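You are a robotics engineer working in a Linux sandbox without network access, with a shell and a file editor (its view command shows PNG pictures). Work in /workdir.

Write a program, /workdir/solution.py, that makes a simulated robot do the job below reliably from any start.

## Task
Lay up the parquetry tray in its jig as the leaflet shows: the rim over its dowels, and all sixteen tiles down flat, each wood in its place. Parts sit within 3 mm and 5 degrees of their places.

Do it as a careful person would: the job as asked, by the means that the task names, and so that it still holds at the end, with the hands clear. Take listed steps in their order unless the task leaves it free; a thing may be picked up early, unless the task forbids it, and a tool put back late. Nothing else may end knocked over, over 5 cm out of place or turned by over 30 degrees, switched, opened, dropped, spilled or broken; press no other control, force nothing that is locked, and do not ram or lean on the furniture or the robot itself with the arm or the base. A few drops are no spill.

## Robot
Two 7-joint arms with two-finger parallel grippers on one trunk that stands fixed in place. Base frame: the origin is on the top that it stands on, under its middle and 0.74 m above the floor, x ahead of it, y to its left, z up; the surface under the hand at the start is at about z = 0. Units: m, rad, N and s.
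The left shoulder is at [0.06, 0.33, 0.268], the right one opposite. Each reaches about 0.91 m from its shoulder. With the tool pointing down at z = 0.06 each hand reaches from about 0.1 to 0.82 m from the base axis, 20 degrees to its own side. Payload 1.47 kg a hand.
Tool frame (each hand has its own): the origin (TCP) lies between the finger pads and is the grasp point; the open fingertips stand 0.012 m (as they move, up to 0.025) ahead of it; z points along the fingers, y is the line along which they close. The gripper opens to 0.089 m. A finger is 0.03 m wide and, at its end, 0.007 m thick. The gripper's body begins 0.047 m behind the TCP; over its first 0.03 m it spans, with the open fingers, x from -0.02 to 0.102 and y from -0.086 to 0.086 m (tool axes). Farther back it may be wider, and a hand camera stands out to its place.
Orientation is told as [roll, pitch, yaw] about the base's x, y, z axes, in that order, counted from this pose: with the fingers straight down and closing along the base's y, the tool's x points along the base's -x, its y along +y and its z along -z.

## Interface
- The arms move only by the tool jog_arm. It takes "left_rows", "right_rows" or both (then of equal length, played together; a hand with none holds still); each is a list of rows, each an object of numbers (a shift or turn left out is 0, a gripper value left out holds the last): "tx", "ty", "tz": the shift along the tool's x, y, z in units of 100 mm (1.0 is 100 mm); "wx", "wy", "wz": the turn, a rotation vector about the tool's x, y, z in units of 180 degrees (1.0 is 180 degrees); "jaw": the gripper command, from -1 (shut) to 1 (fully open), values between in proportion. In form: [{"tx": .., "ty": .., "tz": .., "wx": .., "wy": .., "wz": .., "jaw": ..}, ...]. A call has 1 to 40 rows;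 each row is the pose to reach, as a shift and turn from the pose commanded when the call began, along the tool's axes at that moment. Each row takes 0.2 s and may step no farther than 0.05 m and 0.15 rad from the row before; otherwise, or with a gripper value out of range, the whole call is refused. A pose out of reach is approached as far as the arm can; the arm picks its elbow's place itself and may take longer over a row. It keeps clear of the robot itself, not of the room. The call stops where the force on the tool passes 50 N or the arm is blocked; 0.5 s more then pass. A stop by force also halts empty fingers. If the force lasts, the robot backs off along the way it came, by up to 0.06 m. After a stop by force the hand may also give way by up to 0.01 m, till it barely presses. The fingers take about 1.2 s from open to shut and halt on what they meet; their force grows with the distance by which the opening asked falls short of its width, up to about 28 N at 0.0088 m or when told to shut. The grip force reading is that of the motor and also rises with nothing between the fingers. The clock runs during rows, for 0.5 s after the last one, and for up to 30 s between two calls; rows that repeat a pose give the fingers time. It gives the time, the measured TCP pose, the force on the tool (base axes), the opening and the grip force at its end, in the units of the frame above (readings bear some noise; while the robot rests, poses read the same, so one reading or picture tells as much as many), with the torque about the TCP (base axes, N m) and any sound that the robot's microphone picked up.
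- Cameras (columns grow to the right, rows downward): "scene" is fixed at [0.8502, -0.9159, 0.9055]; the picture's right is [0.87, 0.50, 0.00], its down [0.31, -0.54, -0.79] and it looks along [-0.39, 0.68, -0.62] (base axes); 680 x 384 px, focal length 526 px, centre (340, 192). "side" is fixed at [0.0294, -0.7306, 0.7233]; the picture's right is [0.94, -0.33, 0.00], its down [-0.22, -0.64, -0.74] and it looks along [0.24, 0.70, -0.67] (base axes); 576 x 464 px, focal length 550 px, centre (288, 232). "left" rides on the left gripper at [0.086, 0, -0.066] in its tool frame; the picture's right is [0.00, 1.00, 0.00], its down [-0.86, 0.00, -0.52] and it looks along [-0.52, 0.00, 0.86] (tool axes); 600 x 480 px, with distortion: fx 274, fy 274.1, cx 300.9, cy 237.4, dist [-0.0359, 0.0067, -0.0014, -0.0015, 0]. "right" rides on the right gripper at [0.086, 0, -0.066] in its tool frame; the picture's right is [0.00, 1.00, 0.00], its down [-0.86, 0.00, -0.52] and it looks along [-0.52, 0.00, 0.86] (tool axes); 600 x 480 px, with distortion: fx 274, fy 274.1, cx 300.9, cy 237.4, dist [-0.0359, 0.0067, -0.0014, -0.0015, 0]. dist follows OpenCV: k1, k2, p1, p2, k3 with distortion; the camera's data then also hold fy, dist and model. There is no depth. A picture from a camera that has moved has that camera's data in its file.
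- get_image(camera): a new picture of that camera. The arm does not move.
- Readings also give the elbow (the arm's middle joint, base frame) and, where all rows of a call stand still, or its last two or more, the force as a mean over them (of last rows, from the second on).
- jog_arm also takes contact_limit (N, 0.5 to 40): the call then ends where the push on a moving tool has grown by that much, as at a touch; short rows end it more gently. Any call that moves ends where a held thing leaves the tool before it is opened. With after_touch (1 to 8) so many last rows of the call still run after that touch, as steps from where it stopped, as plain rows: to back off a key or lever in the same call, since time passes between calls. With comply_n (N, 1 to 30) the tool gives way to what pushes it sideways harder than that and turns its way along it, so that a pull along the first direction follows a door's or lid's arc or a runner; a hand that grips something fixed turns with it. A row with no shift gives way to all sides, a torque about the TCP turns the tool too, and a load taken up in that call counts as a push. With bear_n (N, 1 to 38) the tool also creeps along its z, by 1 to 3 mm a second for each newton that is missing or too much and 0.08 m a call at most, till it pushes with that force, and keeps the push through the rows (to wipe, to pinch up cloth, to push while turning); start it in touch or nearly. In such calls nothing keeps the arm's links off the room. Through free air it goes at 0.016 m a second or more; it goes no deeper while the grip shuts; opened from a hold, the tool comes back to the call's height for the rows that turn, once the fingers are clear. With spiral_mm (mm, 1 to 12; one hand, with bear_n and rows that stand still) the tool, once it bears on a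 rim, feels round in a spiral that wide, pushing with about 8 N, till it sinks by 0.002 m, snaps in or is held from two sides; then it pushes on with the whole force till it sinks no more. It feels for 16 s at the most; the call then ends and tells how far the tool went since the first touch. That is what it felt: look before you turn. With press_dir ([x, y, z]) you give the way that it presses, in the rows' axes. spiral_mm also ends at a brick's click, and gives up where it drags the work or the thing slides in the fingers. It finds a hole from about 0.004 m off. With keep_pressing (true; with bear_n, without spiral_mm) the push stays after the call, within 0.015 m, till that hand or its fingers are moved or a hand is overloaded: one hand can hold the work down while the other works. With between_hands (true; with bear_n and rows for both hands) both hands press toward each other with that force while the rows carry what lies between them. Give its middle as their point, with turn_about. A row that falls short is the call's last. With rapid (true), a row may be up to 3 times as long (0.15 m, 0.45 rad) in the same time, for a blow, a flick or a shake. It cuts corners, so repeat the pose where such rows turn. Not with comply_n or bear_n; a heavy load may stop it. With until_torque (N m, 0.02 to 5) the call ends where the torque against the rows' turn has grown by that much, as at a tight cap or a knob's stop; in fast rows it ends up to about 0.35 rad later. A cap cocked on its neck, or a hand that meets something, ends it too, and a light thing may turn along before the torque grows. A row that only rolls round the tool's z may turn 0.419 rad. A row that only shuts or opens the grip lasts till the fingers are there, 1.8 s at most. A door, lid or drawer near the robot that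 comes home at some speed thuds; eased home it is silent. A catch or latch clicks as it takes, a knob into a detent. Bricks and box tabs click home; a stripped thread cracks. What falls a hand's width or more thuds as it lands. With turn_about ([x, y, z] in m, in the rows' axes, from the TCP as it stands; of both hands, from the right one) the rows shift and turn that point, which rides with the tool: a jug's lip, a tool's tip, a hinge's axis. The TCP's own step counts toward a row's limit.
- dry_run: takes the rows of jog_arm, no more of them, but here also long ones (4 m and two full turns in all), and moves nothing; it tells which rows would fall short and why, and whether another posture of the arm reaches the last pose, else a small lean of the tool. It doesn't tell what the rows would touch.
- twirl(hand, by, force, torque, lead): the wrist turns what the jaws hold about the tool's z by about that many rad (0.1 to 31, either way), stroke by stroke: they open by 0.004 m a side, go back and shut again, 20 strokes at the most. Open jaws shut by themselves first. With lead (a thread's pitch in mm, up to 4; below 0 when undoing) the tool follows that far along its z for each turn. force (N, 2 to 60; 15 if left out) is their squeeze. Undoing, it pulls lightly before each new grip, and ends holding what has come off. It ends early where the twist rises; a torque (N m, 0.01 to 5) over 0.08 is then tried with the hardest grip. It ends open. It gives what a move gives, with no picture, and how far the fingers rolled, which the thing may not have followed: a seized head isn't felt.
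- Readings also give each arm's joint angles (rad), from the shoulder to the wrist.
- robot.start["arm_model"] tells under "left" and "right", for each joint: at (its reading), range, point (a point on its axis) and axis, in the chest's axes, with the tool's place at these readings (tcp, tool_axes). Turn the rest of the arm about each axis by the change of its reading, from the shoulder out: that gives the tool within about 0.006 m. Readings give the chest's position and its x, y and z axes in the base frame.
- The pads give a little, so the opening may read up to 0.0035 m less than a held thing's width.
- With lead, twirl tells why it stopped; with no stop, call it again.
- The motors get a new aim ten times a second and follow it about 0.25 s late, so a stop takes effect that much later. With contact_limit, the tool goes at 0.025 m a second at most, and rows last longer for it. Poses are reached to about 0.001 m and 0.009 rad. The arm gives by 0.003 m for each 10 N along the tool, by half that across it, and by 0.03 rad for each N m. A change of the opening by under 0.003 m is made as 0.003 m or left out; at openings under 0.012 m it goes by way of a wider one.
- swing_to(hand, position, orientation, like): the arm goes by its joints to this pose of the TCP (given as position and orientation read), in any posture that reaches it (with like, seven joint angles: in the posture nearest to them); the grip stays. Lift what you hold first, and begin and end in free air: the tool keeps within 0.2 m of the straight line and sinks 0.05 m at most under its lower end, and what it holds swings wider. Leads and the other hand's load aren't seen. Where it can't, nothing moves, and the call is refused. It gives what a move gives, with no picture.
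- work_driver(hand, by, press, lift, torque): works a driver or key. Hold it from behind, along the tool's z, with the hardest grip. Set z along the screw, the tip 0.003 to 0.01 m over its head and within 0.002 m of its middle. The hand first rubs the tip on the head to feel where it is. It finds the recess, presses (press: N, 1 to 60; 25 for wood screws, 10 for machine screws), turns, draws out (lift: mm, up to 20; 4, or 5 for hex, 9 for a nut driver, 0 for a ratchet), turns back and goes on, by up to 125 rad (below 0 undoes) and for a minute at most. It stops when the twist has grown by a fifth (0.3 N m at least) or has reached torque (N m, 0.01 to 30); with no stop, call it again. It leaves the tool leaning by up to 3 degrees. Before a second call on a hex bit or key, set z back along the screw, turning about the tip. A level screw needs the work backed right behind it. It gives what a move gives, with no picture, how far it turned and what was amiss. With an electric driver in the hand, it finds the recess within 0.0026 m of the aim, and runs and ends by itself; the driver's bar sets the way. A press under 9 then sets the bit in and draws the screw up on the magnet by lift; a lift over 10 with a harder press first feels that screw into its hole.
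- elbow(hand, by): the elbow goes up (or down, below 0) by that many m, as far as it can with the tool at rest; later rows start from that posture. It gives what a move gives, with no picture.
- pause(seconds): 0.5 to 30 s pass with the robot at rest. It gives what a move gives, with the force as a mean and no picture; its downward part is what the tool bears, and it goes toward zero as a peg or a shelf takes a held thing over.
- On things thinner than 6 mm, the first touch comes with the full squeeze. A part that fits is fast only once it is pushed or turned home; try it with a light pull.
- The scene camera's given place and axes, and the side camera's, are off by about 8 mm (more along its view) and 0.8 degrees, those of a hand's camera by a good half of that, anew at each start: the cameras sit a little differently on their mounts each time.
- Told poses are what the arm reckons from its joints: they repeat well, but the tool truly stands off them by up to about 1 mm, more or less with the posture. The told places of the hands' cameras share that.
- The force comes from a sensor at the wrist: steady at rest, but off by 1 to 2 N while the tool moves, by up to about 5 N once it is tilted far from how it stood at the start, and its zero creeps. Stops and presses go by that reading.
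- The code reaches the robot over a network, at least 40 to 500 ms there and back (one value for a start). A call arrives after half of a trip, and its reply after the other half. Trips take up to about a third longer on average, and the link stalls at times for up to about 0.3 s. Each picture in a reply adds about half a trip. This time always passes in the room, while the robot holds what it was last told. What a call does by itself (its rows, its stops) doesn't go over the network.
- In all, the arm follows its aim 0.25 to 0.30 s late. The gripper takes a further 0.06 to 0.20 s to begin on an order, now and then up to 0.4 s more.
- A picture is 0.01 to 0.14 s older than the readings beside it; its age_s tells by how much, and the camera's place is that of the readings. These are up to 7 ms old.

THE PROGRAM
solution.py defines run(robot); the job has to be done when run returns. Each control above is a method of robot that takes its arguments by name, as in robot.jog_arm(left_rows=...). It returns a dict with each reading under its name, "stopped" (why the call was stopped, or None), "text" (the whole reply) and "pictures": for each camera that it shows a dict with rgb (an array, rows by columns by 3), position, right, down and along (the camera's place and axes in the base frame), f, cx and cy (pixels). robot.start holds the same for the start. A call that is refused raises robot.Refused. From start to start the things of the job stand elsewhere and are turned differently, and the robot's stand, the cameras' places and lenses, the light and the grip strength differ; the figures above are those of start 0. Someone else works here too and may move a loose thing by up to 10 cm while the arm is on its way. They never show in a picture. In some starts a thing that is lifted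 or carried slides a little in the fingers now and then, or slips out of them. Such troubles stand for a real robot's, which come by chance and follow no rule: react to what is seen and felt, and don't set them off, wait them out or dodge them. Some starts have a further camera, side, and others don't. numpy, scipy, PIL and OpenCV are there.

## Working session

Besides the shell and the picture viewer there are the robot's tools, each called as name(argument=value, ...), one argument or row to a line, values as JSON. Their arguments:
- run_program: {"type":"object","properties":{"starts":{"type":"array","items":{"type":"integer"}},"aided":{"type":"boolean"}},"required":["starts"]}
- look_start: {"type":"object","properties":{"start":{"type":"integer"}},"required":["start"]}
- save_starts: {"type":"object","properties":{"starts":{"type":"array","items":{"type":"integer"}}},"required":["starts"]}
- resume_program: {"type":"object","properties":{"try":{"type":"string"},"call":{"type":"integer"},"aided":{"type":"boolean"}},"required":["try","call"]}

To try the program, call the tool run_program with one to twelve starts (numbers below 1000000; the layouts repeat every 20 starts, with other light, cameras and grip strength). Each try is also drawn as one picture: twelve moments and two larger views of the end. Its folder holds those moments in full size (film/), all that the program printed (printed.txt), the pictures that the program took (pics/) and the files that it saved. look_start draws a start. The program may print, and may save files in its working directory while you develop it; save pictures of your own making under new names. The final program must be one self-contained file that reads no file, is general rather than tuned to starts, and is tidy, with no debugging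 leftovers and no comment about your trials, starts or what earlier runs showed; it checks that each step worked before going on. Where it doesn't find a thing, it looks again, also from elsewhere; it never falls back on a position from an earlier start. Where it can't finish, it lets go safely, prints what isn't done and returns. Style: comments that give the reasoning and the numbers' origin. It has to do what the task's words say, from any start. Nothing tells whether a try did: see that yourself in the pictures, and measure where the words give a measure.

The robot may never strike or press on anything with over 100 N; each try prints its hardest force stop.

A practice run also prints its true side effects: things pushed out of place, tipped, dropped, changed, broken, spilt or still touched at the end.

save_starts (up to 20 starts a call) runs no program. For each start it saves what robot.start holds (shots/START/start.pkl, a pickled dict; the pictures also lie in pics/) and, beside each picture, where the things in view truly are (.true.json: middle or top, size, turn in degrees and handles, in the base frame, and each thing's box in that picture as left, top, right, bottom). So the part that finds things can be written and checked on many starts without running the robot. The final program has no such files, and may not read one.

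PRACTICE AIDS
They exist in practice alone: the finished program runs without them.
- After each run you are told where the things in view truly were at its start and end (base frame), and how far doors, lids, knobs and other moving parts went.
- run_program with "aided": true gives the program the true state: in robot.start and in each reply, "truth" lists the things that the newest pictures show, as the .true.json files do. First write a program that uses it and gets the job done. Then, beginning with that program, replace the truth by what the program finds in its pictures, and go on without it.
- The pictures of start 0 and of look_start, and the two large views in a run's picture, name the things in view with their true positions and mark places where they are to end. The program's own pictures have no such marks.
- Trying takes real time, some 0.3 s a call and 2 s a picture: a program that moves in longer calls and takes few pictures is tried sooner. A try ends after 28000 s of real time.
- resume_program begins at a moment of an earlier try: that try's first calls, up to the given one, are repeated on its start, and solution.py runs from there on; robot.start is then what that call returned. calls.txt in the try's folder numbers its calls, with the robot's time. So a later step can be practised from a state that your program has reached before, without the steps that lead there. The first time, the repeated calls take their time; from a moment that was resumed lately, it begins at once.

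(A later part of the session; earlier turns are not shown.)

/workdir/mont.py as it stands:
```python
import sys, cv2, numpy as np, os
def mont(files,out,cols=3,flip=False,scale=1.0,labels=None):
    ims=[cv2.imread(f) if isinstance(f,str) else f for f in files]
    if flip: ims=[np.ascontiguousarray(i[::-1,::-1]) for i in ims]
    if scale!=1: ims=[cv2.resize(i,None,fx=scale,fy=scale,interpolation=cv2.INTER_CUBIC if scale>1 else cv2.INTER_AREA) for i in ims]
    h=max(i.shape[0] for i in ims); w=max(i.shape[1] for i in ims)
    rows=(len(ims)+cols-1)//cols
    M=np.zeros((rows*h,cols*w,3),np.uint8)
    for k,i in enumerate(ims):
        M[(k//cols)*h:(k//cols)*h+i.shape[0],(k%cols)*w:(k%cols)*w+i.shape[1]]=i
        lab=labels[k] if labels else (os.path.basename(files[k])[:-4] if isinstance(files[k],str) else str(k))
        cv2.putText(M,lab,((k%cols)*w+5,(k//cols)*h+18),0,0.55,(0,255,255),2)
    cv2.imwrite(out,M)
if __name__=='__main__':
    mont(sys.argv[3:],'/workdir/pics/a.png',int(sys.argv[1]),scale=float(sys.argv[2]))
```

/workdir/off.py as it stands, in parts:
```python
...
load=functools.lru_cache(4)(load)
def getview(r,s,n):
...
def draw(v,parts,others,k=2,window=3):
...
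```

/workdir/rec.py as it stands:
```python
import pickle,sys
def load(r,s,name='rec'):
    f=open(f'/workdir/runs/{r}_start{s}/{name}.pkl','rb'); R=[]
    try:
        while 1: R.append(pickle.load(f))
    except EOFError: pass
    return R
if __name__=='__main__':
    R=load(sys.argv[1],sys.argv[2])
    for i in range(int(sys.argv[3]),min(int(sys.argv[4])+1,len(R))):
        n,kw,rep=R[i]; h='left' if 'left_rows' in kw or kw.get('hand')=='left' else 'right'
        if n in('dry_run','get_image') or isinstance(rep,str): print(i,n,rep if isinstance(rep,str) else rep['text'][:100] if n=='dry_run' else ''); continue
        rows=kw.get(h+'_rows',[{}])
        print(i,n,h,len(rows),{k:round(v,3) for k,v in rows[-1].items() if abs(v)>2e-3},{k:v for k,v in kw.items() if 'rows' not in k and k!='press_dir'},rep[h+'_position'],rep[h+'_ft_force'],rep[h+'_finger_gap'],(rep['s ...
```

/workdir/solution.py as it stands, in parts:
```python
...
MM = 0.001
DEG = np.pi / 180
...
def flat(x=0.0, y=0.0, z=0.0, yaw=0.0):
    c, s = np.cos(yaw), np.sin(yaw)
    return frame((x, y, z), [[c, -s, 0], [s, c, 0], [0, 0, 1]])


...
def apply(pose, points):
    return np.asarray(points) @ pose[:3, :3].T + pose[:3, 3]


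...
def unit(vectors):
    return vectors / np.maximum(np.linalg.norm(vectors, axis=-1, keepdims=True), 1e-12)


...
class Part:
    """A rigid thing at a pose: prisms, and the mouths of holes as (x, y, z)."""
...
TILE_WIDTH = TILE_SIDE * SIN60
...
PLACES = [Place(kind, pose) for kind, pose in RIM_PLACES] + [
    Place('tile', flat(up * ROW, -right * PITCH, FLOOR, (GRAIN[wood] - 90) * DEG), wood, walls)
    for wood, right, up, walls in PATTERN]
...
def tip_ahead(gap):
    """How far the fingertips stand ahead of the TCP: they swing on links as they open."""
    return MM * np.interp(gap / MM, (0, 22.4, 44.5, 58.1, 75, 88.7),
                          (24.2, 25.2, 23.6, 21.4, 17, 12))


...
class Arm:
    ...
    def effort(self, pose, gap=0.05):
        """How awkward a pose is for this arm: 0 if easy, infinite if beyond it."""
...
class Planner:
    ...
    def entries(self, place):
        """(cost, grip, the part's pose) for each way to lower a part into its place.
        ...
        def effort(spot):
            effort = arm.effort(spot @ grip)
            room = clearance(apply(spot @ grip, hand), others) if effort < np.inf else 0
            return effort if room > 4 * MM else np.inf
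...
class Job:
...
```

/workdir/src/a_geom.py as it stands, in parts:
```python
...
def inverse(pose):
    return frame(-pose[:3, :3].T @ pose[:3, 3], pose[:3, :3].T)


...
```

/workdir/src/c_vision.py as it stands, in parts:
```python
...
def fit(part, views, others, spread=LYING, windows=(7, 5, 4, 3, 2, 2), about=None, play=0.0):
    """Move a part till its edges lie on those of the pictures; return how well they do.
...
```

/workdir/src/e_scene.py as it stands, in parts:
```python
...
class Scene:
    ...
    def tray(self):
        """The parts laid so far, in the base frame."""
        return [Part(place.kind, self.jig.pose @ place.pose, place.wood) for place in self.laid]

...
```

```bash
cd /workdir && cat src/z_dev.py src/x_drop.py sm.py tl.sh lg.sh sp.py mkres.py ed.py; ls runs; ls runs/016* ; nproc; free -g
```

```text
# ---- dev shim
import pickle, time, traceback, os
VERBOSE = True
np.set_printoptions(precision=2, suppress=True, linewidth=200)
_F = open(os.environ.get('LOGFILE', 'log.txt'), 'w')
_S = {'t': 0, 'n': 0, 'pic': 0}
def log(*a, start=None):
    if start is not None: log.start = start; return
    print('%4d %6.1f' % (_S['n'], _S['t']), *[('%.2f' % x) if isinstance(x, (float, np.floating)) else x for x in a], file=_F, flush=True)
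class _Rec:
    def __init__(s, r):
        s.r = r; s.start = r.start; s.Refused = r.Refused; s.f = open('rec.pkl', 'wb') if not os.environ.get('LOGFILE') else open(os.devnull, 'wb'); s.dump('start', {}, r.start)
    def dump(s, name, kw, rep):
        if isinstance(rep, dict):
            rep = dict(rep); rep['pictures'] = {c: {k: v for k, v in p.items() if k != 'rgb'} for c, p in (rep.get('pictures') or {}).items()}
        pickle.dump((name, kw, rep), s.f); s.f.flush()
    def __getattr__(s, name):
        def call(**kw):
            _S['n'] += 1
            try: rep = getattr(s.r, name)(**kw)
            except s.Refused as e:
                s.dump(name, kw, str(e)); log('REFUSED', name, e); raise
            s.dump(name, kw, rep); _S['truth'] = rep.get('truth'); _S['t'] = rep.get('time_s', _S['t'])
            if name == 'dry_run' and 'short' in rep['text']: log('  dry', rep['text'][:130])
            if name == 'jog_arm' and rep['stopped'] and 'as much as was asked' not in rep['stopped']: log('STOPPED', rep['stopped'])
            return rep
        return call
_look = Arm.look; _init = Job.__init__; _SN = open('snap.pkl', 'wb')
def _job_init(s, r): _S['job'] = s; _init(s, r)
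def _look2(a):
    v = _look(a); j = _S['job'].scene; _S['pic'] += 1; log('PIC', _S['pic'])
    pickle.dump(dict(n=_S['n'], arm=a.name, pose=a.pose, gap=a.gap, mount=a.mount, table=a.table, jig=j.jig and j.jig.pose, leaflet=j.leaflet and j.leaflet.pose,
                     laid={PLACES.index(k): k.pose for k in j.laid}, held=a.held and (a.held.part.kind, a.held.grip), handled=_S['job'].handled and (_S['job'].handled.kind, _S['job'].handled.pose, _S['job'].handled.wood), loose=[(p.kind, p.pose, p.wood) for p in j.loose], bare=np.packbits(j.bare)), _SN); _SN.flush()
    return v
Arm.look = _look2; Job.__init__ = _job_init
_run = run
def run(robot):
    try: _run(_Rec(robot))
    except Exception:
        log(traceback.format_exc()); print(traceback.format_exc()[-80:])


# ---- dev: injected drops
_DROP = dict(rng=np.random.default_rng(int(__import__('time').time() * 1000) % 2**31), armed=False, done=set())
_follow = Arm.follow; _carry = Job.carry
def _carry2(self, arm, goal):
    k = len(self.scene.laid)
    _DROP['armed'] = k not in _DROP['done'] and _DROP['rng'].random() < (DROP_RIM if k < 4 else DROP_TILE)
    _DROP['done'].add(k)
    try: return _carry(self, arm, goal)
    finally: _DROP['armed'] = False
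def _follow2(self, poses, gap=None):
    if not (_DROP['armed'] and self.held and len(poses) > 3): return _follow(self, poses, gap)
    rng = _DROP['rng']; poses = poses[:40]
    k = int(np.clip(len(poses) - rng.integers(0, 6), 2, len(poses)))
    poses = (poses + [poses[-1]] * 2)[:k + 2]
    rows = self.rows(poses)
    for row in rows[self.name + '_rows'][k - 1:]: row['jaw'] = float(2 * (self.held.width + 0.008) / FULL_GAP - 1)
    self.read(self.call('jog_arm', **rows)); self.aim, self.readings, self.parked, self.held = self.pose, 1, False, None
    raise Trouble('INJECTED DROP')
Job.carry, Arm.follow = _carry2, _follow2
DROP_RIM, DROP_TILE = 0.7, 0.5
# sm.py RUN : one summary line per start
import sys,glob,re
for d in sorted(glob.glob(f'/workdir/runs/{sys.argv[1]}_start*'),key=lambda d:int(d.split('start')[-1])):
    L=open(d+'/log.txt').read().split('\n'); s=d.split('start')[-1]
    R=[re.search(r'review (\d+) ([\d.]+) \[.*\] ([\d.]+) ([\d.]+)',l) for l in L]; R=[tuple(map(float,m.groups())) for m in R if m]
    ev=[]; k=-1; last=None
    for l in L:
        m=re.match(r' *(\d+) +([\d.]+) (.*)',l)
        if not m:
            if 'Error' in l: ev.append(l[:90])
            continue
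        t=m[3]; end=m[1]+'/'+m[2]
        if t.startswith('=='):
            if t!=last: k+=1
            last=t
        if t.startswith('TROUBLE'): ev.append(f'{k}@{m[1]}:'+re.sub(r'stopped in row \d+ ','',t[8:])[:38])
        elif t.startswith(('drag','SLID','spiral','REFUSED')): ev.append(f'{k}:'+t.split()[0])
    w=max(R,key=lambda r:r[2]) if R else None
    print(s,end,'places',k+1,('worst %.1f(#%d) turn %.1f q %.2f'%(w[2],w[0],max(r[3] for r in R),min(r[1] for r in R))) if R else 'NO REVIEW',ev)
#!/bin/bash
# one line per placement
./lg.sh $1 $2 $3 $4 | grep -vE " PIC |calibrated| review | stray |gripped${H:+|in hand}" | sed -E 's/^ ?([0-9]+) [0-9.]+ == (.)[a-z]* (.)[a-z]+ at (\(.*\)).*/@\1 \2\3\4/; s/^ ?[0-9]+ [0-9.]+ //; s/hover (.)[a-z]+ [a-z]+ \[([-0-9]+)[.0-9]* ([-0-9]+)[.0-9]*\] (.).* ([0-9]+)\.[0-9]+$/\1[\2 \3]\4\5/; s/in hand ([0-9.]+) ([0-9]+\.[0-9]).*/h\1 \2/; s/down (T|F)[a-z]+ \[[^ ]+ [^ ]+ ([^ ]+)\].*/d\1\2/; s/close (T|F)[a-z]+ ([0-9]+)\.00 ([-0-9]+\.[0-9]).*/c\1\2:\3/; s/pushed (T|F)[a-z]+ ([^ ]+).*/p\1\2/; s/touch ([^ ]+).*/t\1/; s/(tile|rim) seen/S/; s/ (maple|walnut|cherry)$//; s/STOPPED stopped in row [0-9]+ \([a-z]+ hand\): (.{0,22}).*/STOP \1/' | paste -sd' ' | sed 's/ \?@/\n/g; s/  */ /g'
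#!/bin/bash
# lg.sh run start [from-call] [to-call]
grep -v "  look" /workdir/runs/$1_start$2/log.txt | grep -E '^ *[0-9]+ +[0-9.]+ ' | awk -v a=${3:-0} -v b=${4:-99999} '$1>=a && $1<=b' | sed -E 's/ +/ /g; s/\[ /[/g; s/ \]/]/g; s/hand would fall short//; s/\(1 is at the shoulder\)//' | cut -c1-${W:-150} | grep -vE "${X:-^$}"
# sp.py run start cols scale pic numbers...  (program pictures by order, 1-based)
import sys,glob,cv2
from mont import mont
r,s,c,sc=sys.argv[1:5]; F=sorted(f for f in glob.glob(f'/workdir/runs/{r}_start{s}/pics/*.png') if '/000_' not in f)
N=[int(x) for x in sys.argv[5:]]
mont([cv2.imread(F[n-1 if n>0 else n])[:420] for n in N],'/workdir/pics/a.png',int(c),scale=float(sc),labels=[str(n) for n in N])
# mkres.py run start call  -> src/x_state.py : state at the last picture up to that call
import sys,pickle,base64,zlib,numpy as np
from rec import load
r,s,c=sys.argv[1],sys.argv[2],int(sys.argv[3])
S=[x for x in load(r,s,'snap') if x['n']<=c]; last=S[-1]; nxt=[x for x in load(r,s,'snap') if x['n']>c]
st=dict(last); st['arms']={x['arm']:(x['mount'],x['table']) for x in load(r,s,'snap')}
if nxt and len(sys.argv)>4: st['laid']=nxt[0]['laid']
st['model']=load(r,s)[0][2].get('arm_model') or pickle.load(open(f'shots/{int(s)%20}/start.pkl','rb'))['arm_model']
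b=base64.b64encode(zlib.compress(pickle.dumps(st))).decode()
open('src/x_state.py','w').write(f'''
import pickle as _p, base64 as _b, zlib as _z
_ST = _p.loads(_z.decompress(_b.b64decode("{b}")))
_ainit = Arm.__init__
def _arm_init(s, robot, name):
    robot.start.setdefault('arm_model', _ST['model']); _ainit(s, robot, name)
Arm.__init__ = _arm_init
def _survey(self):
    sc = self.scene
    for a in self.arms: a.mount, a.table = _ST['arms'][a.name]; a.parked = apart(a.pose, a.home()) < 0.01
    sc.jig = Part('jig', _ST['jig']); sc.leaflet = None if _ST['leaflet'] is None else Part('leaflet', _ST['leaflet'])
    sc.laid = [PLACES[k] for k in _ST['laid']]; sc.loose = [Part(k, p, w or 'oak') for k, p, w in _ST['loose']]
    for p in sc.loose: p.range, p.score = 0.3, 0.8
    if 'bare' in _ST: sc.bare = np.unpackbits(_ST['bare']).reshape(sc.bare.shape).astype(bool)
Job.survey = _survey
''')
print(last['n'],len(st['laid']),len(st['loose']))
def sub(f,a,b,n=1):
    f='/workdir/src/'+f; s=open(f).read(); assert s.count(a)>=1,('missing',a[:60]); assert n==0 or s.count(a)==n,('count',s.count(a),a[:60]); open(f,'w').write(s.replace(a,b))
def between(f,a,b,new):
    f='/workdir/src/'+f; s=open(f).read(); assert s.count(a)==1,('count',s.count(a),a[:60]); i=s.index(a); j=s.index(b,i+len(a)) if b else len(s); open(f,'w').write(s[:i]+new+s[j:])
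002_start4
003_start4
004_start0
004_start14
004_start4
004_start6
005_start4
006_start4
007_start0
007_start4
007_start7
008_start0
008_start7
009_start4
010_start0
010_start4
011_start4
012_start0
012_start1
012_start2
012_start3
012_start4
012_start5
013_start1
013_start3
013_start5
013_start7
013_start8
013_start9
014_start1
014_start14
014_start3
014_start5
014_start8
014_start9
015_start14
015_start3
016_start14
016_start3
016_start7
016_start8
runs/016_start14:
calls.txt
film
film.png
log.txt
pics
printed.txt
rec.pkl
snap.pkl
solution.py

runs/016_start3:
calls.txt
film
film.png
log.txt
pics
printed.txt
rec.pkl
snap.pkl
solution.py

runs/016_start7:
calls.txt
film
film.png
log.txt
pics
printed.txt
rec.pkl
snap.pkl
solution.py

runs/016_start8:
calls.txt
film
film.png
log.txt
pics
printed.txt
rec.pkl
snap.pkl
solution.py
2
               total        used        free      shared  buff/cache   available
Mem:               3           0           3           0           0           3
Swap:              0           0           0
```

View /workdir/start0/pics/000_scene.png

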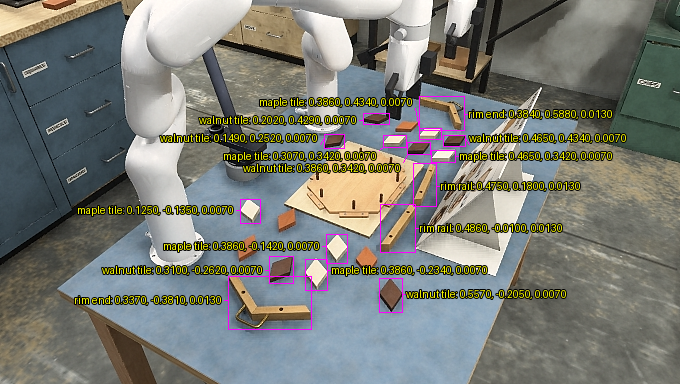

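```bash
cd /workdir && python3 sm.py 016 | cut -c1-900; H=1 ./tl.sh 016 3 | cut -c1-260 | head -26; echo; H=1 ./tl.sh 016 14 | cut -c1-300 | head -40
```

```text
3 966/2073.1 places 20 NO REVIEW ['0:spiral', '18:drag', '19@457:the tile is not to be seen in its plac', '19:drag', '19:drag', '19@498:the fingers did not close on it', '19:drag', '19:drag', '19:drag', '19:drag', '19@568:the fingers did not close on it', '19:drag', '19@597:the fingers did not close on it', '19:drag', '19:drag', '19:drag', '19:drag', '19:drag', '19:drag', '19:drag', '19:drag', '19@709:no part for it could be taken up', '19:drag', '19:drag', '19:drag', '19:drag', '19:drag', '19:drag', '19:drag', '19:drag', '19@823:no part for it could be taken up', '19:drag', '19:drag', '19:drag', '19:drag', '19:drag', '19:drag', '19:drag', '19:drag', '19@935:no part for it could be taken up', '19:drag', '19:drag', '19@966:there is nothing under the fingers']
7 517/796.3 places 20 worst 1.9(#17) turn 1.7 q 0.62 ['0@50:it slipped out of the fingers', '0:SLID', '0:SLID', '1:spiral', '2:spiral', '6:SLID', '8:SLID', '16:SLID']
8 492/996.9 places 20 worst 1.9(#17) turn 2.4 q 0.67 ['0:SLID', '0:spiral', '9@211:it slipped out of the fingers', '11@262:it slipped out of the fingers', '15:SLID', '18@421:it slipped out of the fingers', '18:SLID']
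14 253/472.8 places 5 NO REVIEW ['-1@23:the right arm fell short', '4@129:the fingers did not close on it', '4@145:the fingers did not close on it', '4@159:the fingers did not close on it', '4@173:the fingers did not close on it', '4@190:the fingers did not close on it', '4@209:the fingers did not close on it', '4@230:the fingers did not close on it', '4@253:the fingers did not close on it']
loose cccceemmmmmmrrwwwwww (array([0.54, -0.12]), 0)
41 or(96, 0) r[485 -210]T0 dT23.98 spiral [0.33 -1.76 -1.72] [0.7 8.6 3.5] S 0.91 [-1.66 -0.15 6.75]
64 or(-96, 0) r[490 -15]T0 dT-0.05 S 0.96 [0.69 -0.02 -2.81]
78 oe(0, 146) r[305 -618]T0 dT0.71 S 0.95 [-1.06 0.41 -0.28]
91 oe(0, -146) l[338 425]T0 dF0.21 S 0.86 [0.29 -0.7 -3.89]
110 mt(-65, 62) l[385 233]T0 dF0.09 cT3:3.2 pT3.66 S 1.00 [-0.8 1.66] -0.89
131 mt(-22, 88) l[479 136]T0 dF-0.61 cT3:4.1 cT7:8.6 S 0.85 [-1.31 0.37] 0.48
145 wt(22, 88) l[507 245]T0 dF-1.01 cT3:4.5 cT3:3.1 S 0.84 [-1.55 1.03] 1.82
159 wt(65, 62) l[385 142]T0 cT3:4.3 dF-0.01 pF3.97 S 0.90 [0.33 -1.19] 1.68
180 mt(-65, 12) l[312 126]T0 dF-0.21 cT3:4.7 cF3:5.8 S 0.73 [-1.13 -0.04] 0.07
197 ct(0, 50) l[288 259]T0 dF-0.41 cT3:4.5 cT7:8.5 S 0.78 [0.06 1.34] 0.38
211 wt(-22, 12) r[539 -409]T0 dF0.19 cT3:4.8 cT3:5.3 S 0.78 [-1.06 2.67] -0.06
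231 mt(22, 12) r[384 -438]T0 dF-0.61 cT3:4.6 cT7:8.5 S 1.00 [-1.74 0.79] 0.19
245 wt(65, 12) r[311 -463]T0 cT3:3.6 dF-1.11 cT3:4.2 cT0:1.7 S 1.00 [-1.81 1.32] 0.32
262 ct(43, -25) r[460 -372]T0 dF-0.11 cT3:5.4 cT7:9.2 S 0.90 [-1.42 1.53] -0.24
276 ct(-43, -25) r[313 -314]T0 dF0.29 cF3:5.8 cT7:9.3 S 0.97 [0.27 1.91] -1.14
291 wt(-65, -62) l[121 123]T0 cT3:3.9 dF-0.11 pT3.84 S 1.00 [-1.47 0.45] -0.41
316 mt(65, -62) r[385 -341]T0 cT3:3.5 dF-0.11 pT2.16 S 1.00 [1.84 -0.22] 0.55
346 ct(0, -100) detour [290. -480. 0.] 20.00 r[188 -435]T20 r[289 -480]T0 dF-0.01 pT2.79 S 1.00 [3.03 -0.91] -0.17 pT1.01 S 1.00 [-0.84 -1.37] -0.01
385 mt(-22, -62) drag [162.54 -325.82 0.] [50. 0. 0.] t-0.13 hunt maple tile [162.54 -325.82] (array([212.25, -326.28, 0.1]), -87, 1) detour [370. -320. 0.] 35.00 r[211 -325]T35 r[370 -319]T0 r[370 -319]T0 dF0.29 cT0:2.6 cT0:0.6 S 0.86 [-0.75 -1.87] -0.77 t0.1
427 wt(22, -62) detour [210. 120. 0.] 35.00 l[159 247]T35 l[210 121]T0 l[210 120]T0 dF0.39 S 0.40 [-0.05 1.48] 3.01 TROUBLE the tile is not to be seen in its place hunt walnut tile [331.6 -160.88] (array([331.38, -163.91, 22.25]), 119, 2)
468 wt(22, -62) drag [331.38 -163.91 22.25] [-19.13 46.19 0.] t-3.05 hunt walnut tile [331.38 -163.91] (array([331.98, -160.88, 23.95]), 120, 2) drag [331.98 -160.88 23.95] [-19.13 46.19 0.] t-5.05 hunt walnut tile [331.98 -160.88] (array([332.08, -160.45, 24.
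510 wt(22, -62) drag [331.12 -160.93 22.49] [-19.13 46.19 0.] t-3.39 hunt walnut tile [331.12 -160.93] (array([331.83, -160.25, 23.77]), -60, 1) drag [331.83 -160.25 23.77] [-19.13 46.19 0.] t-4.47 hunt walnut tile [331.83 -160.25] (array([328.05, -159.91, 21.
578 wt(22, -62) drag [331.06 -160.93 22.51] [-19.13 46.19 0.] t-3.41 hunt walnut tile [331.06 -160.93] (array([331.66, -158.62, 27.06]), 118, 16) detour [370. -320. 0.] 15.00 r[331 -158]T15 TROUBLE the fingers did not close on it hunt walnut tile [331.3 -158.6
608 wt(22, -62) drag [331.97 -159.62 24.13] [-19.13 46.19 0.] t-5.03 hunt walnut tile [331.97 -159.62] (array([328.34, -159.33, 21.69]), -62, 8) drag [328.34 -159.33 21.69] [-19.13 46.19 0.] t-2.69 hunt walnut tile [328.34 -159.33] (array([331.44, -161.1 , 22.
722 wt(22, -62) drag [328.49 -159.16 21.93] [-19.13 46.19 0.] t-2.73 hunt walnut tile [328.49 -159.16] (array([331.95, -159.79, 24.19]), 120, 2) drag [331.95 -159.79 24.19] [-19.13 46.19 0.] t-4.99 hunt walnut tile [331.95 -159.79] (array([331.45, -161.06, 22.

TROUBLE the right arm fell short loose cccceemmmmmmrrwwwwww (array([0.49, 0.3]), -2)
72 or(96, 0) l[414 331]T0 dT0.2 S 0.97 [0.42 -0.43 -0.92]
85 or(-96, 0) l[424 145]T21 dT-0.03 S 0.90 [0.43 0.06 5.46]
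97 oe(0, 146) l[204 773]T0 dF-0.71 S 0.87 [0.17 -0.13 6.04]
110 oe(0, -146) l[326 -267]T0 dT-0.39 S 0.91 [0.28 0.3 0.99]
122 mt(-65, 62) l[335 583]T21 TROUBLE the fingers did not close on it hunt maple tile [335.84 583.75] (array([335.45, 579.62, -0.09]), 52, 3)
139 mt(-65, 62) l[335 580]T21 TROUBLE the fingers did not close on it hunt maple tile [335. 580.24] (array([334.46, 576.93, -0.02]), 45, 1)
153 mt(-65, 62) l[334 577]T21 TROUBLE the fingers did not close on it hunt maple tile [334.01 577.24] (array([331.93, 574.7 , -0.05]), 36, 1)
167 mt(-65, 62) l[256 484]T21 STOP the held thing left th TROUBLE the fingers did not close on it hunt maple tile [256.58 484.3] (array([253.63, 476.99, 0.59]), 47, 2)
184 mt(-65, 62) l[253 477]T21 TROUBLE the fingers did not close on it hunt maple tile [253.22 477.6] (array([248.81, 473.81, -0.3]), 32, 4)
201 mt(-65, 62) l[336 8]T21 TROUBLE the fingers did not close on it hunt maple tile [336.11 8.38] (array([335.31, 10.12, 0.66]), -69, 4)
223 mt(-65, 62) l[334 10]T21 TROUBLE the fingers did not close on it hunt maple tile [334.5 10.53] (array([332.74, 12.13, 0.25]), -77, 1)
246 mt(-65, 62) l[332 12]T21 TROUBLE the fingers did not close on it
```

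View /workdir/runs/016_start14/film.png

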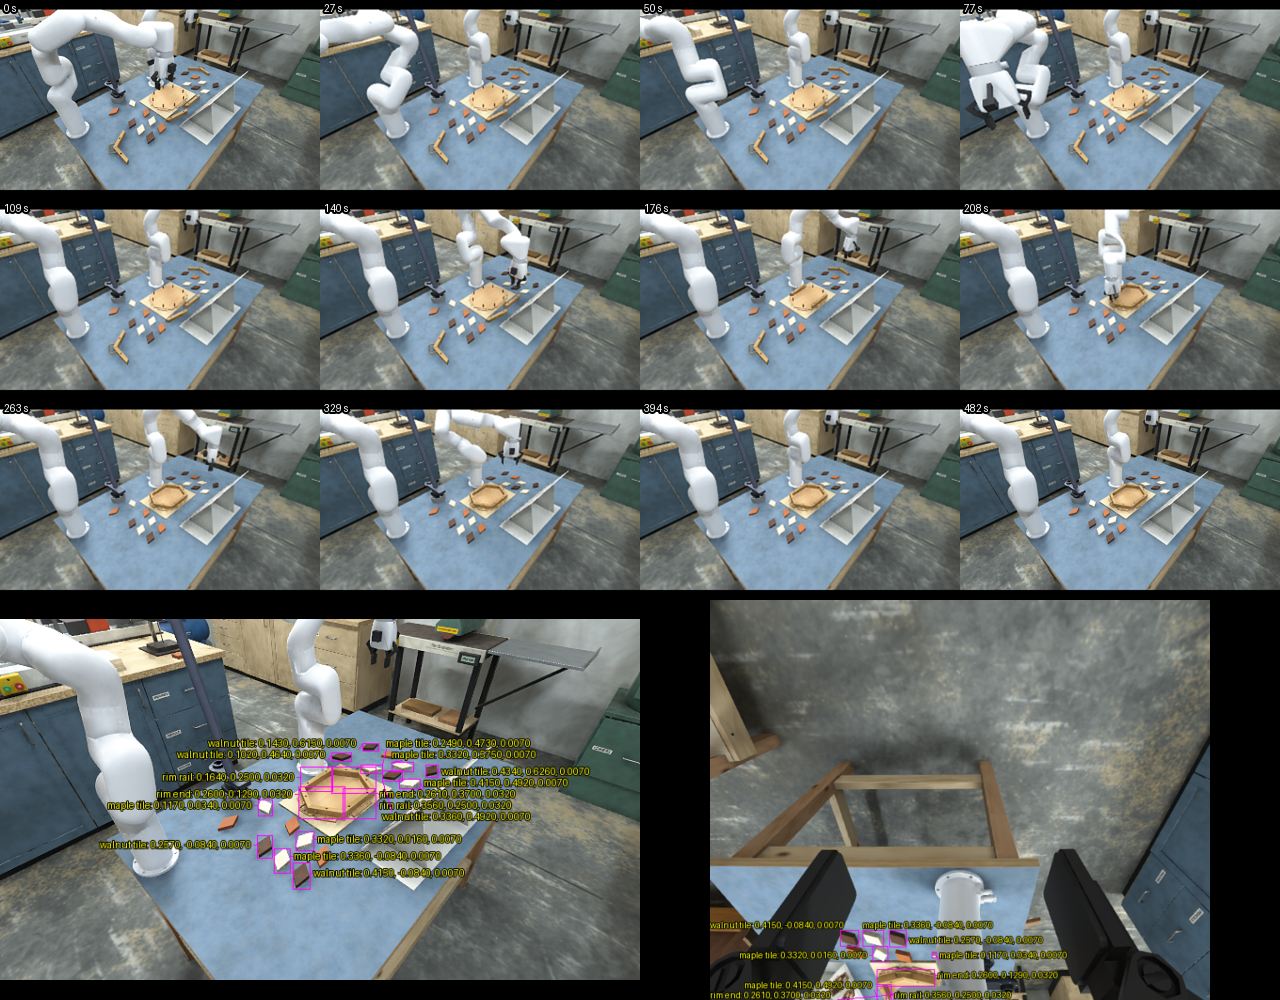

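```bash
cd /workdir && H=1 ./tl.sh 015 14 | cut -c1-230 | head -24; cat off.py | head -40; cat > t12.py <<'E'
import os,sys,pickle
os.environ['LOGFILE']='/dev/null'
from solution import *
class R: start=pickle.load(open('shots/14/start.pkl','rb')); Refused=Exception
j=Job(R); sc=j.scene
for c in [(0.26,0.25),(0.26,-0.25)]:
  sc.jig=Part('jig',flat(*c)); print(c)
  for k,p in enumerate(PLACES):
    sc.laid=PLACES[:k]
    E=sorted(((cost+a.effort(goal@g),a.name,g,goal) for a in j.arms for cost,g,goal in j.plan.entries(p)),key=lambda e:e[0])
    out=[]
    for c_,n,g,goal in E[:3]:
        lean=np.arccos(np.clip(-g[2,2],-1,1))/DEG
        tip=apply(g,[[15*MM,0,tip_ahead(TILE_WIDTH)],[-15*MM,0,tip_ahead(TILE_WIDTH)]]); u=unit(np.r_[g[:2,0],0]); 
        low=tip[tip[:,2].argmin()]; mid=tip.mean(0)
        out.append('%.1f %s L%.0f mid%.0f low%.0f'%(c_,n[0],lean,mid@u/MM,low@u/MM))
    if E[0][0]>1.5: print(k,p,out)
E
python3 t12.py
```

```text
left 0.238 0.338 h30 l0 w 178 o 691 elb [0.46 0.15 0.81 1.2] dry True ok True 1 [0.72 -1.49 -1.07 3.11 -1.06 1.5 1.22] left 0.238 0.338 h30 l15 w 236 o 737 elb [-0.84 -0.25 0.32 1.6] dry True ok True 1 [0.11 -0.61 -0.33 2.99 -0.1 
# offline helpers: views(run,start) -> list of (snap, View)
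import pickle,glob,json,sys,os,time
exec(open('/workdir/solution.py').read().split('# ---- dev shim')[0])
def log(*a,**k): pass
from rec import load
from mont import mont
np.set_printoptions(precision=2,suppress=True,linewidth=200)
class _A: pass
import functools
load=functools.lru_cache(4)(load)
def getview(r,s,n):
    sn=load(r,s,'snap'); sn=sn[n-1 if n>0 else n]; F=sorted(f for f in glob.glob(f'/workdir/runs/{r}_start{s}/pics/*.png') if '/000_' not in f)
    f=F[n-1 if n>0 else n]; p=json.load(open(f[:-4]+'.json')); p['rgb']=cv2.imread(f)[...,::-1]
    a=_A(); a.pose,a.gap,a.mount,a.table,a.name=sn['pose'],sn['gap'],sn['mount'],sn['table'],sn['arm']
    v=View(p,a); v.raw=p['rgb']
    j=Scene(); j.jig=sn['jig'] is not None and Part('jig',sn['jig']) or None; j.leaflet=Part('leaflet',sn['leaflet']) if sn['leaflet'] is not None else None
    j.laid=[PLACES[k] for k in sn['laid']]; j.loose=[Part(k,p,w or 'oak') for k,p,w in sn['loose']]; j.sn=sn
    if 'bare' in sn: j.bare=np.unpackbits(sn['bare']).reshape(j.bare.shape).astype(bool)
    for p in j.loose: p.range=0.3; p.score=0.8
    return j,v
def draw(v,parts,others,k=2,window=3):
    im=cv2.resize(v.raw[:420,:,::-1],None,fx=k,fy=k,interpolation=cv2.INTER_CUBIC)
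    for p in parts:
        pts,sl,e,w=v.edge_errors(p,others,window)
        if not len(pts): continue
        for px,ee,ww in zip(v.project(pts),e,w):
            c=(255,0,0) if ww==0 else (0,200,0) if abs(ee)<0.6 else (0,255,255) if abs(ee)<1.2 else (0,0,255)
            cv2.circle(im,tuple(((px+.5)*k*16-8).astype(int)),24,c,-1,cv2.LINE_AA,4)
    return im
(0.26, 0.25)
1 oak rail at (-96, 0) mm in the jig ['3.3 l L21 mid25 low39', '3.3 l L21 mid0 low14', '4.1 l L21 mid55 low69']
4 maple tile at (-65, 62) mm in the jig ['2.8 l L21 mid11 low25', '2.8 l L21 mid11 low25', '3.8 l L15 mid11 low25']
5 maple tile at (-22, 88) mm in the jig ['3.9 l L21 mid11 low25', '3.9 l L21 mid11 low25', '4.3 l L15 mid11 low25']
6 walnut tile at (22, 88) mm in the jig ['1.8 l L0 mid11 low26', '1.8 l L0 mid11 low26', '1.8 l L0 mid-11 low4']
8 maple tile at (-65, 12) mm in the jig ['2.8 l L21 mid11 low25', '2.8 l L21 mid11 low25', '3.7 l L15 mid11 low25']
9 cherry tile at (0, 50) mm in the jig ['1.6 l L0 mid0 low15', '1.6 l L0 mid0 low15', '1.6 l L0 mid0 low15']
10 walnut tile at (-22, 12) mm in the jig ['2.3 l L0 mid0 low15', '2.3 l L0 mid0 low15', '2.4 l L0 mid0 low15']
14 cherry tile at (-43, -25) mm in the jig ['2.3 l L0 mid0 low15', '2.3 l L0 mid0 low15', '2.4 l L0 mid0 low15']
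15 walnut tile at (-65, -62) mm in the jig ['2.8 l L0 mid-11 low4', '2.8 l L0 mid-11 low4', '3.5 l L0 mid11 low26']
(0.26, -0.25)
1 oak rail at (-96, 0) mm in the jig ['3.3 r L21 mid25 low39', '3.3 r L21 mid0 low14', '4.1 r L21 mid55 low69']
4 maple tile at (-65, 62) mm in the jig ['3.4 r L0 mid11 low26', '3.4 r L0 mid11 low26', '3.6 l L0 mid11 low26']
8 maple tile at (-65, 12) mm in the jig ['2.2 r L15 mid11 low25', '2.2 r L15 mid11 low25', '2.4 r L21 mid11 low25']
10 walnut tile at (-22, 12) mm in the jig ['2.0 r L0 mid0 low15', '2.0 r L0 mid0 low15', '2.0 r L0 mid0 low15']
15 walnut tile at (-65, -62) mm in the jig ['6.3 r L21 mid11 low25', '6.3 r L21 mid11 low25', '6.8 r L21 mid-11 low-25']
17 cherry tile at (0, -100) mm in the jig ['2.1 r L0 mid0 low15', '2.1 r L0 mid0 low15', '2.1 r L0 mid0 low15']
```

```bash
cd /workdir && ./lg.sh 014 14 | grep -v PIC | cut -c1-140 | tail -40; ./lg.sh 016 14 118 132 | cut -c1-160
```

```text
 18 31.6 Traceback (most recent call last):
 119 207.9 down True [0.44 0.25 -0.39] [-0.4 -0.1 -0.5]
 122 211.0 PIC 30
 122 211.0 rim seen 0.91 [0.28 0.3 0.99]
 122 211.0 == maple tile at (-65, 62) mm in the jig
 125 215.6 PIC 31
 125 215.6 hover left maple [335.84 583.75] True [0.29 -0.01 -0.11 5.98 0. 15.59] 57.60 21.00
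 128 219.4 gripped 33.10 [0.3 1.4 2.7]
 129 220.8 TROUBLE the fingers did not close on it
```

```bash
cd /workdir && ./lg.sh 016 3 440 470 | grep -v stray | cut -c1-140; cat > t13.py <<'E'
from off import *
n=int(sys.argv[3]); j,v=getview(sys.argv[1],sys.argv[2],n)
p=PLACES[len(j.laid)]; t=Part('tile',j.jig.pose@p.pose,p.wood)
a=draw(v,[],j.tray(),k=2)
q=fit(t,[v],j.tray(),windows=(6,4,3,2,2)); print(q,(inverse(j.jig.pose)@t.pose-p.pose)[:2,3]/MM)
b=draw(v,[t],j.tray(),k=2,window=2)
cv2.imwrite('pics/a.png',np.hstack([a[100:700,250:950],b[100:700,250:950]]))
E
python3 t13.py 016 3 $(./lg.sh 016 3 440 457 | grep PIC | tail -1 | awk '{print $NF}')
```

```text
 444 746.3 PIC 81
 444 746.3 hover left walnut [210.48 121.01] True [-0.1 -1.12 0. 0. -0. 3127.08] 57.00 0.00
 446 747.4 PIC 82
 446 747.4 hover left walnut [210.41 120.51] True [0.19 0.47 -0. -0. -0. 2.34] 57.00 0.00
 449 751.6 gripped 43.20 [0.6 0.1 0.3]
 452 755.8 PIC 83
 452 755.8 in hand 0.88 1.35 [-0.41 0.62 19.47]
 454 758.4 down False [0.24 -0.54 0.39] [0.2 0.3 0.5]
 457 761.0 PIC 84
 457 761.0 tile seen 0.40 [-0.05 1.48] 3.01 walnut
 457 761.0 TROUBLE the tile is not to be seen in its place
 464 778.7 PIC 85
 466 782.2 PIC 86
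 468 785.5 PIC 87
 468 785.5 hunt walnut tile [331.6 -160.88] (array([331.38, -163.91, 22.25]), 119, 2)
 468 785.5 == walnut tile at (22, -62) mm in the jig
 468 785.5 drag [331.38 -163.91 22.25] [-19.13 46.19 0.]
0.325 [-1.37 -1.76]
```

View /workdir/pics/a.png

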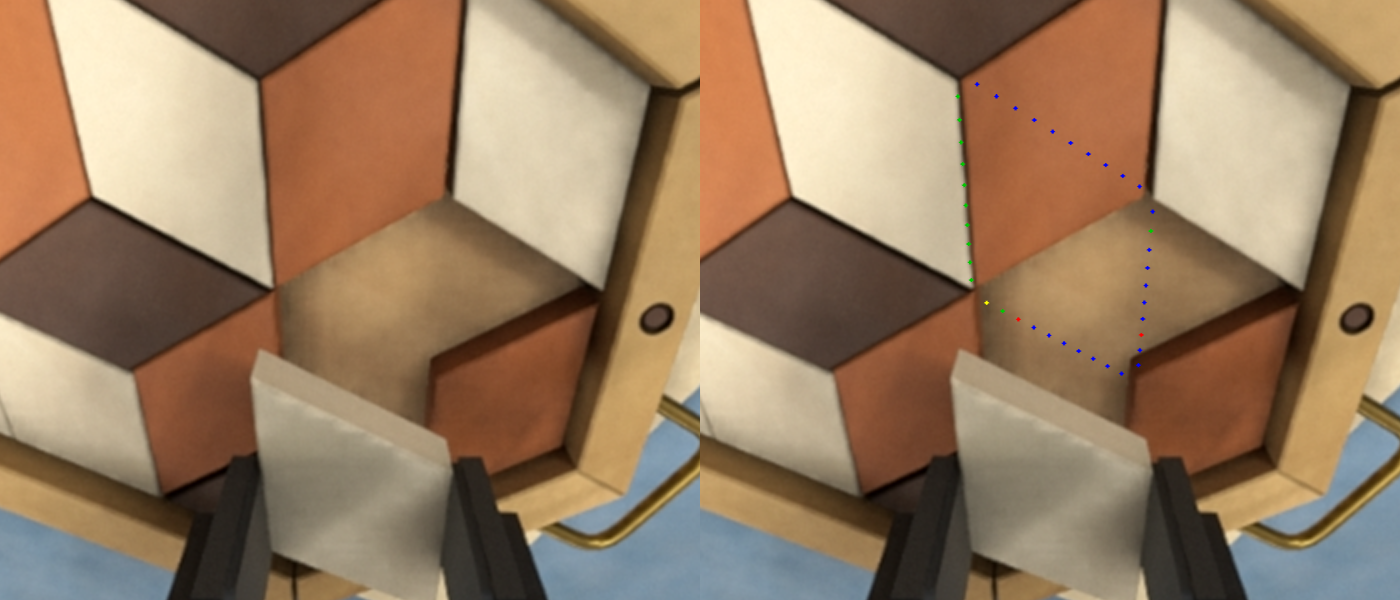

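```bash
cd /workdir && ls runs/016_start3/pics/*.png | wc -l; ls runs/016_start3/pics/*.png | sed -n '1,8p;80,92p' | xargs -n1 basename | paste -sd' '; python3 -c "
from rec import load
s=load('016','3','snap'); print(len(s),[x['n'] for x in s[:6]],[x['n'] for x in s[76:88]])"; sed -n '1,8p' runs/016_start3/calls.txt | cut -c1-150
```

```text
210
000_left.png 000_right.png 000_scene.png 000_side.png 008_left.png 010_left.png 014_left.png 020_right.png 427_right.png 434_right.png 436_right.png 439_right.png 442_right.png 447_right.png 453_right.png 455_right.png 460_right.png 467_right.png 477_left.png 482_left.png 488_left.png
206 [6, 8, 11, 16, 18, 21] [417, 424, 433, 438, 444, 446, 452, 457, 464, 466, 468, 476]
1 1.3 s jog_arm
2 2.5 s jog_arm
3 6.5 s swing_to
4 10.8 s swing_to
5 13.3 s jog_arm
6 13.5 s get_image
7 15.8 s jog_arm
8 16.0 s get_image
```

```bash
cd /workdir && sed -i "s|F=sorted(f for f in glob.glob(f'/workdir/runs/{r}_start{s}/pics/\*.png') if '/000_' not in f)|F=sorted((f for f in glob.glob(f'/workdir/runs/{r}_start{s}/pics/*.png') if '/000_' not in f),key=lambda f:int(f.split('/')[-1].split('_')[0]))|" off.py sp.py && python3 t13.py 016 3 84
```

```text
0.4 [-0.05  1.48]
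```

View /workdir/pics/a.png

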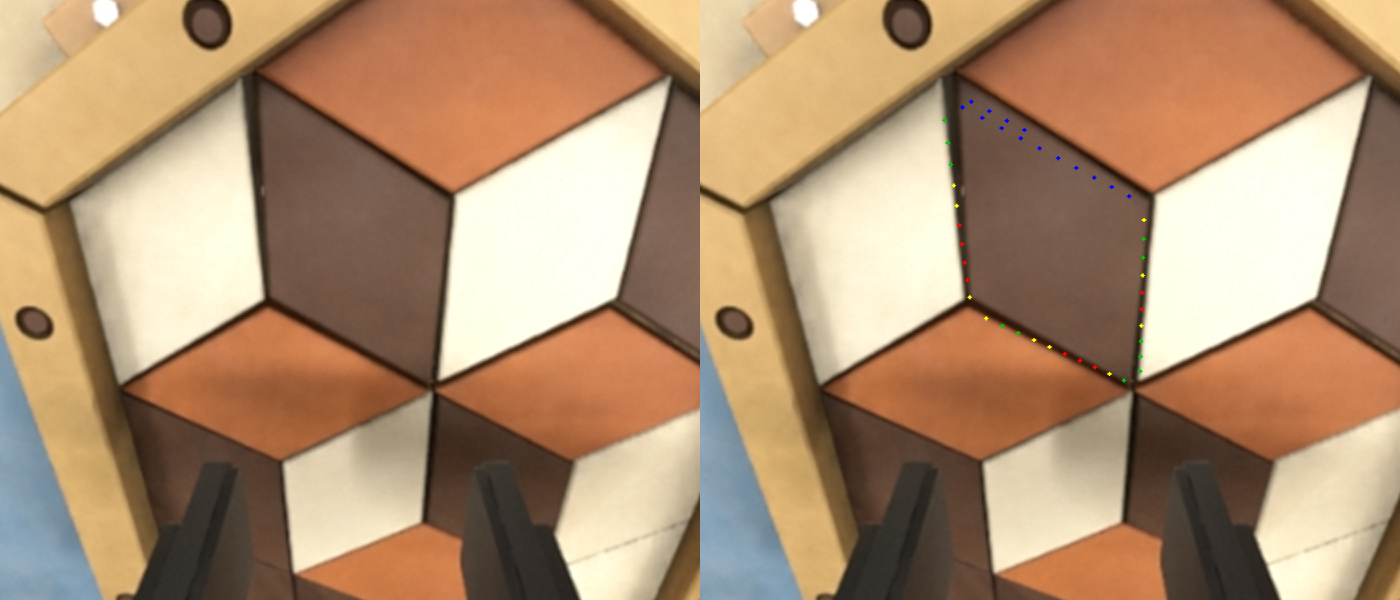

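```bash
cd /workdir && ls shots/3 shots/3/pics; python3 -c "
import json;d=json.load(open('shots/3/pics/000_side.true.json'));print(str(d)[:900])"; cat runs/016_start7/printed.txt | tail -5; ./lg.sh 016 7 | grep review | cut -c10-60 | paste -sd'|' ; ./lg.sh 016 8 | grep review | cut -c10-60 | paste -sd'|'
```

```text
shots/3:
pics
start.pkl

shots/3/pics:
000_left.json
000_left.png
000_left.true.json
000_right.json
000_right.png
000_right.true.json
000_scene.json
000_scene.png
000_scene.true.json
000_side.json
000_side.png
000_side.true.json
{'time_s': 0.0, 'things': [{'name': 'rim rail', 'centre': [0.491, -0.015, 0.013], 'size': [0.17, 0.018, 0.026], 'yaw': -85.0, 'tilt': 0, 'foot_top_z': [0.0, 0.026], 'box': [239, 104, 290, 153]}, {'name': 'rim end', 'centre': [0.31, -0.594, 0.013], 'size': [0.09, 0.209, 0.026], 'yaw': -99.0, 'tilt': 0, 'foot_top_z': [0.0, 0.026], 'box': [270, 323, 412, 405]}, {'name': 'rim rail', 'centre': [0.486, -0.21, 0.013], 'size': [0.17, 0.018, 0.026], 'yaw': -90.0, 'tilt': 0, 'foot_top_z': [0.0, 0.026], 'box': [286, 151, 341, 211]}, {'name': 'rim end', 'centre': [0.347, 0.401, 0.013], 'size': [0.09, 0.209, 0.026], 'yaw': 109.0, 'tilt': 0, 'foot_top_z': [0.0, 0.026], 'box': [98, 44, 171, 86]}, {'name': 'maple tile', 'centre': [0.48, 0.137, 0.007], 'size': [0.086, 0.05, 0.014], 'yaw': -99.0, 'tilt': 0, 'foot_top_z': [0.0, 0.014], 'box': [216, 86, 238, 110]}, {'name': 'maple tile', 'centre': [0.386, -
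3 review 0 0.96 [0.23 -0.53] 0.58 0.16 |3 review 1 0.99 [-0.35 -0.38] 0.52 0.15 |3 review 2 0.98 [0.52 -0.46] 0.70 0.26 |3 review 3 0.95 [-0.63 -1.22] 1.37 0.20 |3 review 4 0.98 [-0.33 0.5] 0.59 0.12 ['maple', 'ma|3 review 5 0.88 [-0.59 -0.63] 0.87 0.94 ['maple', '|3 review 6 1.00 [-0.15 -0.25] 0.29 0.30 ['walnut', |3 review 7 0.87 [0.8 -1.48] 1.68 0.06 ['walnut', 'w|3 review 8 0.99 [-0.17 1.44] 1.45 0.03 ['maple', 'm|3 review 9 1.00 [0.23 0.63] 0.67 0.69 ['cherry', 'c|3 review 10 0.62 [-0.22 -0.24] 0.33 1.74 ['walnut',|3 review 11 0.97 [0.28 0.97] 1.02 0.33 ['maple', 'm|3 review 12 1.00 [-0.34 0.06] 0.35 0.10 ['walnut', |3 review 13 1.00 [-0.54 1.23] 1.35 0.39 ['cherry', |3 review 14 1.00 [-0.44 1.] 1.09 0.64 ['cherry', 'c|3 review 15 0.96 [-0.19 -0.42] 0.46 0.51 [None, 'wa|3 review 16 0.98 [0.68 -0.89] 1.12 0.56 ['maple', '|3 review 17 0.99 [-1.58 -1.04] 1.89 0.49 ['cherry',|3 review 18 1.00 [-0.62 -1.01] 1.18 0.06 ['maple', |3 review 19 0.96 [-0.96 -0.39] 1.03 0.53 ['walnut',
9 review 0 0.98 [0.15 -0.82] 0.84 0.23 |9 review 1 0.99 [-0.03 -0.04] 0.05 0.58 |9 review 2 0.97 [0.11 -0.95] 0.95 0.08 |9 review 3 0.94 [-0.54 -0.76] 0.93 0.05 |9 review 4 1.00 [-0.61 0.08] 0.61 0.49 ['maple', 'm|9 review 5 1.00 [0.64 0.09] 0.65 0.18 ['maple', 'ma|9 review 6 1.00 [-0.4 -0.85] 0.94 0.61 ['walnut', '|9 review 7 1.00 [0.48 -0.08] 0.48 0.08 ['walnut', '|9 review 8 0.99 [0.1 1.03] 1.03 0.10 ['maple', 'map|9 review 9 0.99 [-0.03 0.03] 0.04 1.06 ['cherry', '|9 review 10 0.86 [-0.82 0.66] 1.05 1.39 ['walnut', |9 review 11 1.00 [0.15 0.52] 0.54 0.19 ['maple', 'm|9 review 12 0.92 [-0.45 -0.84] 0.96 0.37 ['walnut',|9 review 13 0.80 [-0.29 0.3] 0.41 1.31 ['cherry', '|9 review 14 0.86 [1.35 -0.19] 1.36 1.39 ['cherry', |9 review 15 0.70 [0.15 0.8] 0.82 1.79 ['walnut', 'w|9 review 16 1.00 [0.8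 -0.26] 0.84 0.36 ['maple', 'm|9 review 17 0.98 [-1.7 -0.89] 1.92 0.19 ['cherry', |9 review 18 1.00 [-0.5 -1.14] 1.25 0.01 ['maple', '|9 review 19 0.67 [-0.39 -0.62] 0.73 2.39 ['walnut',
```

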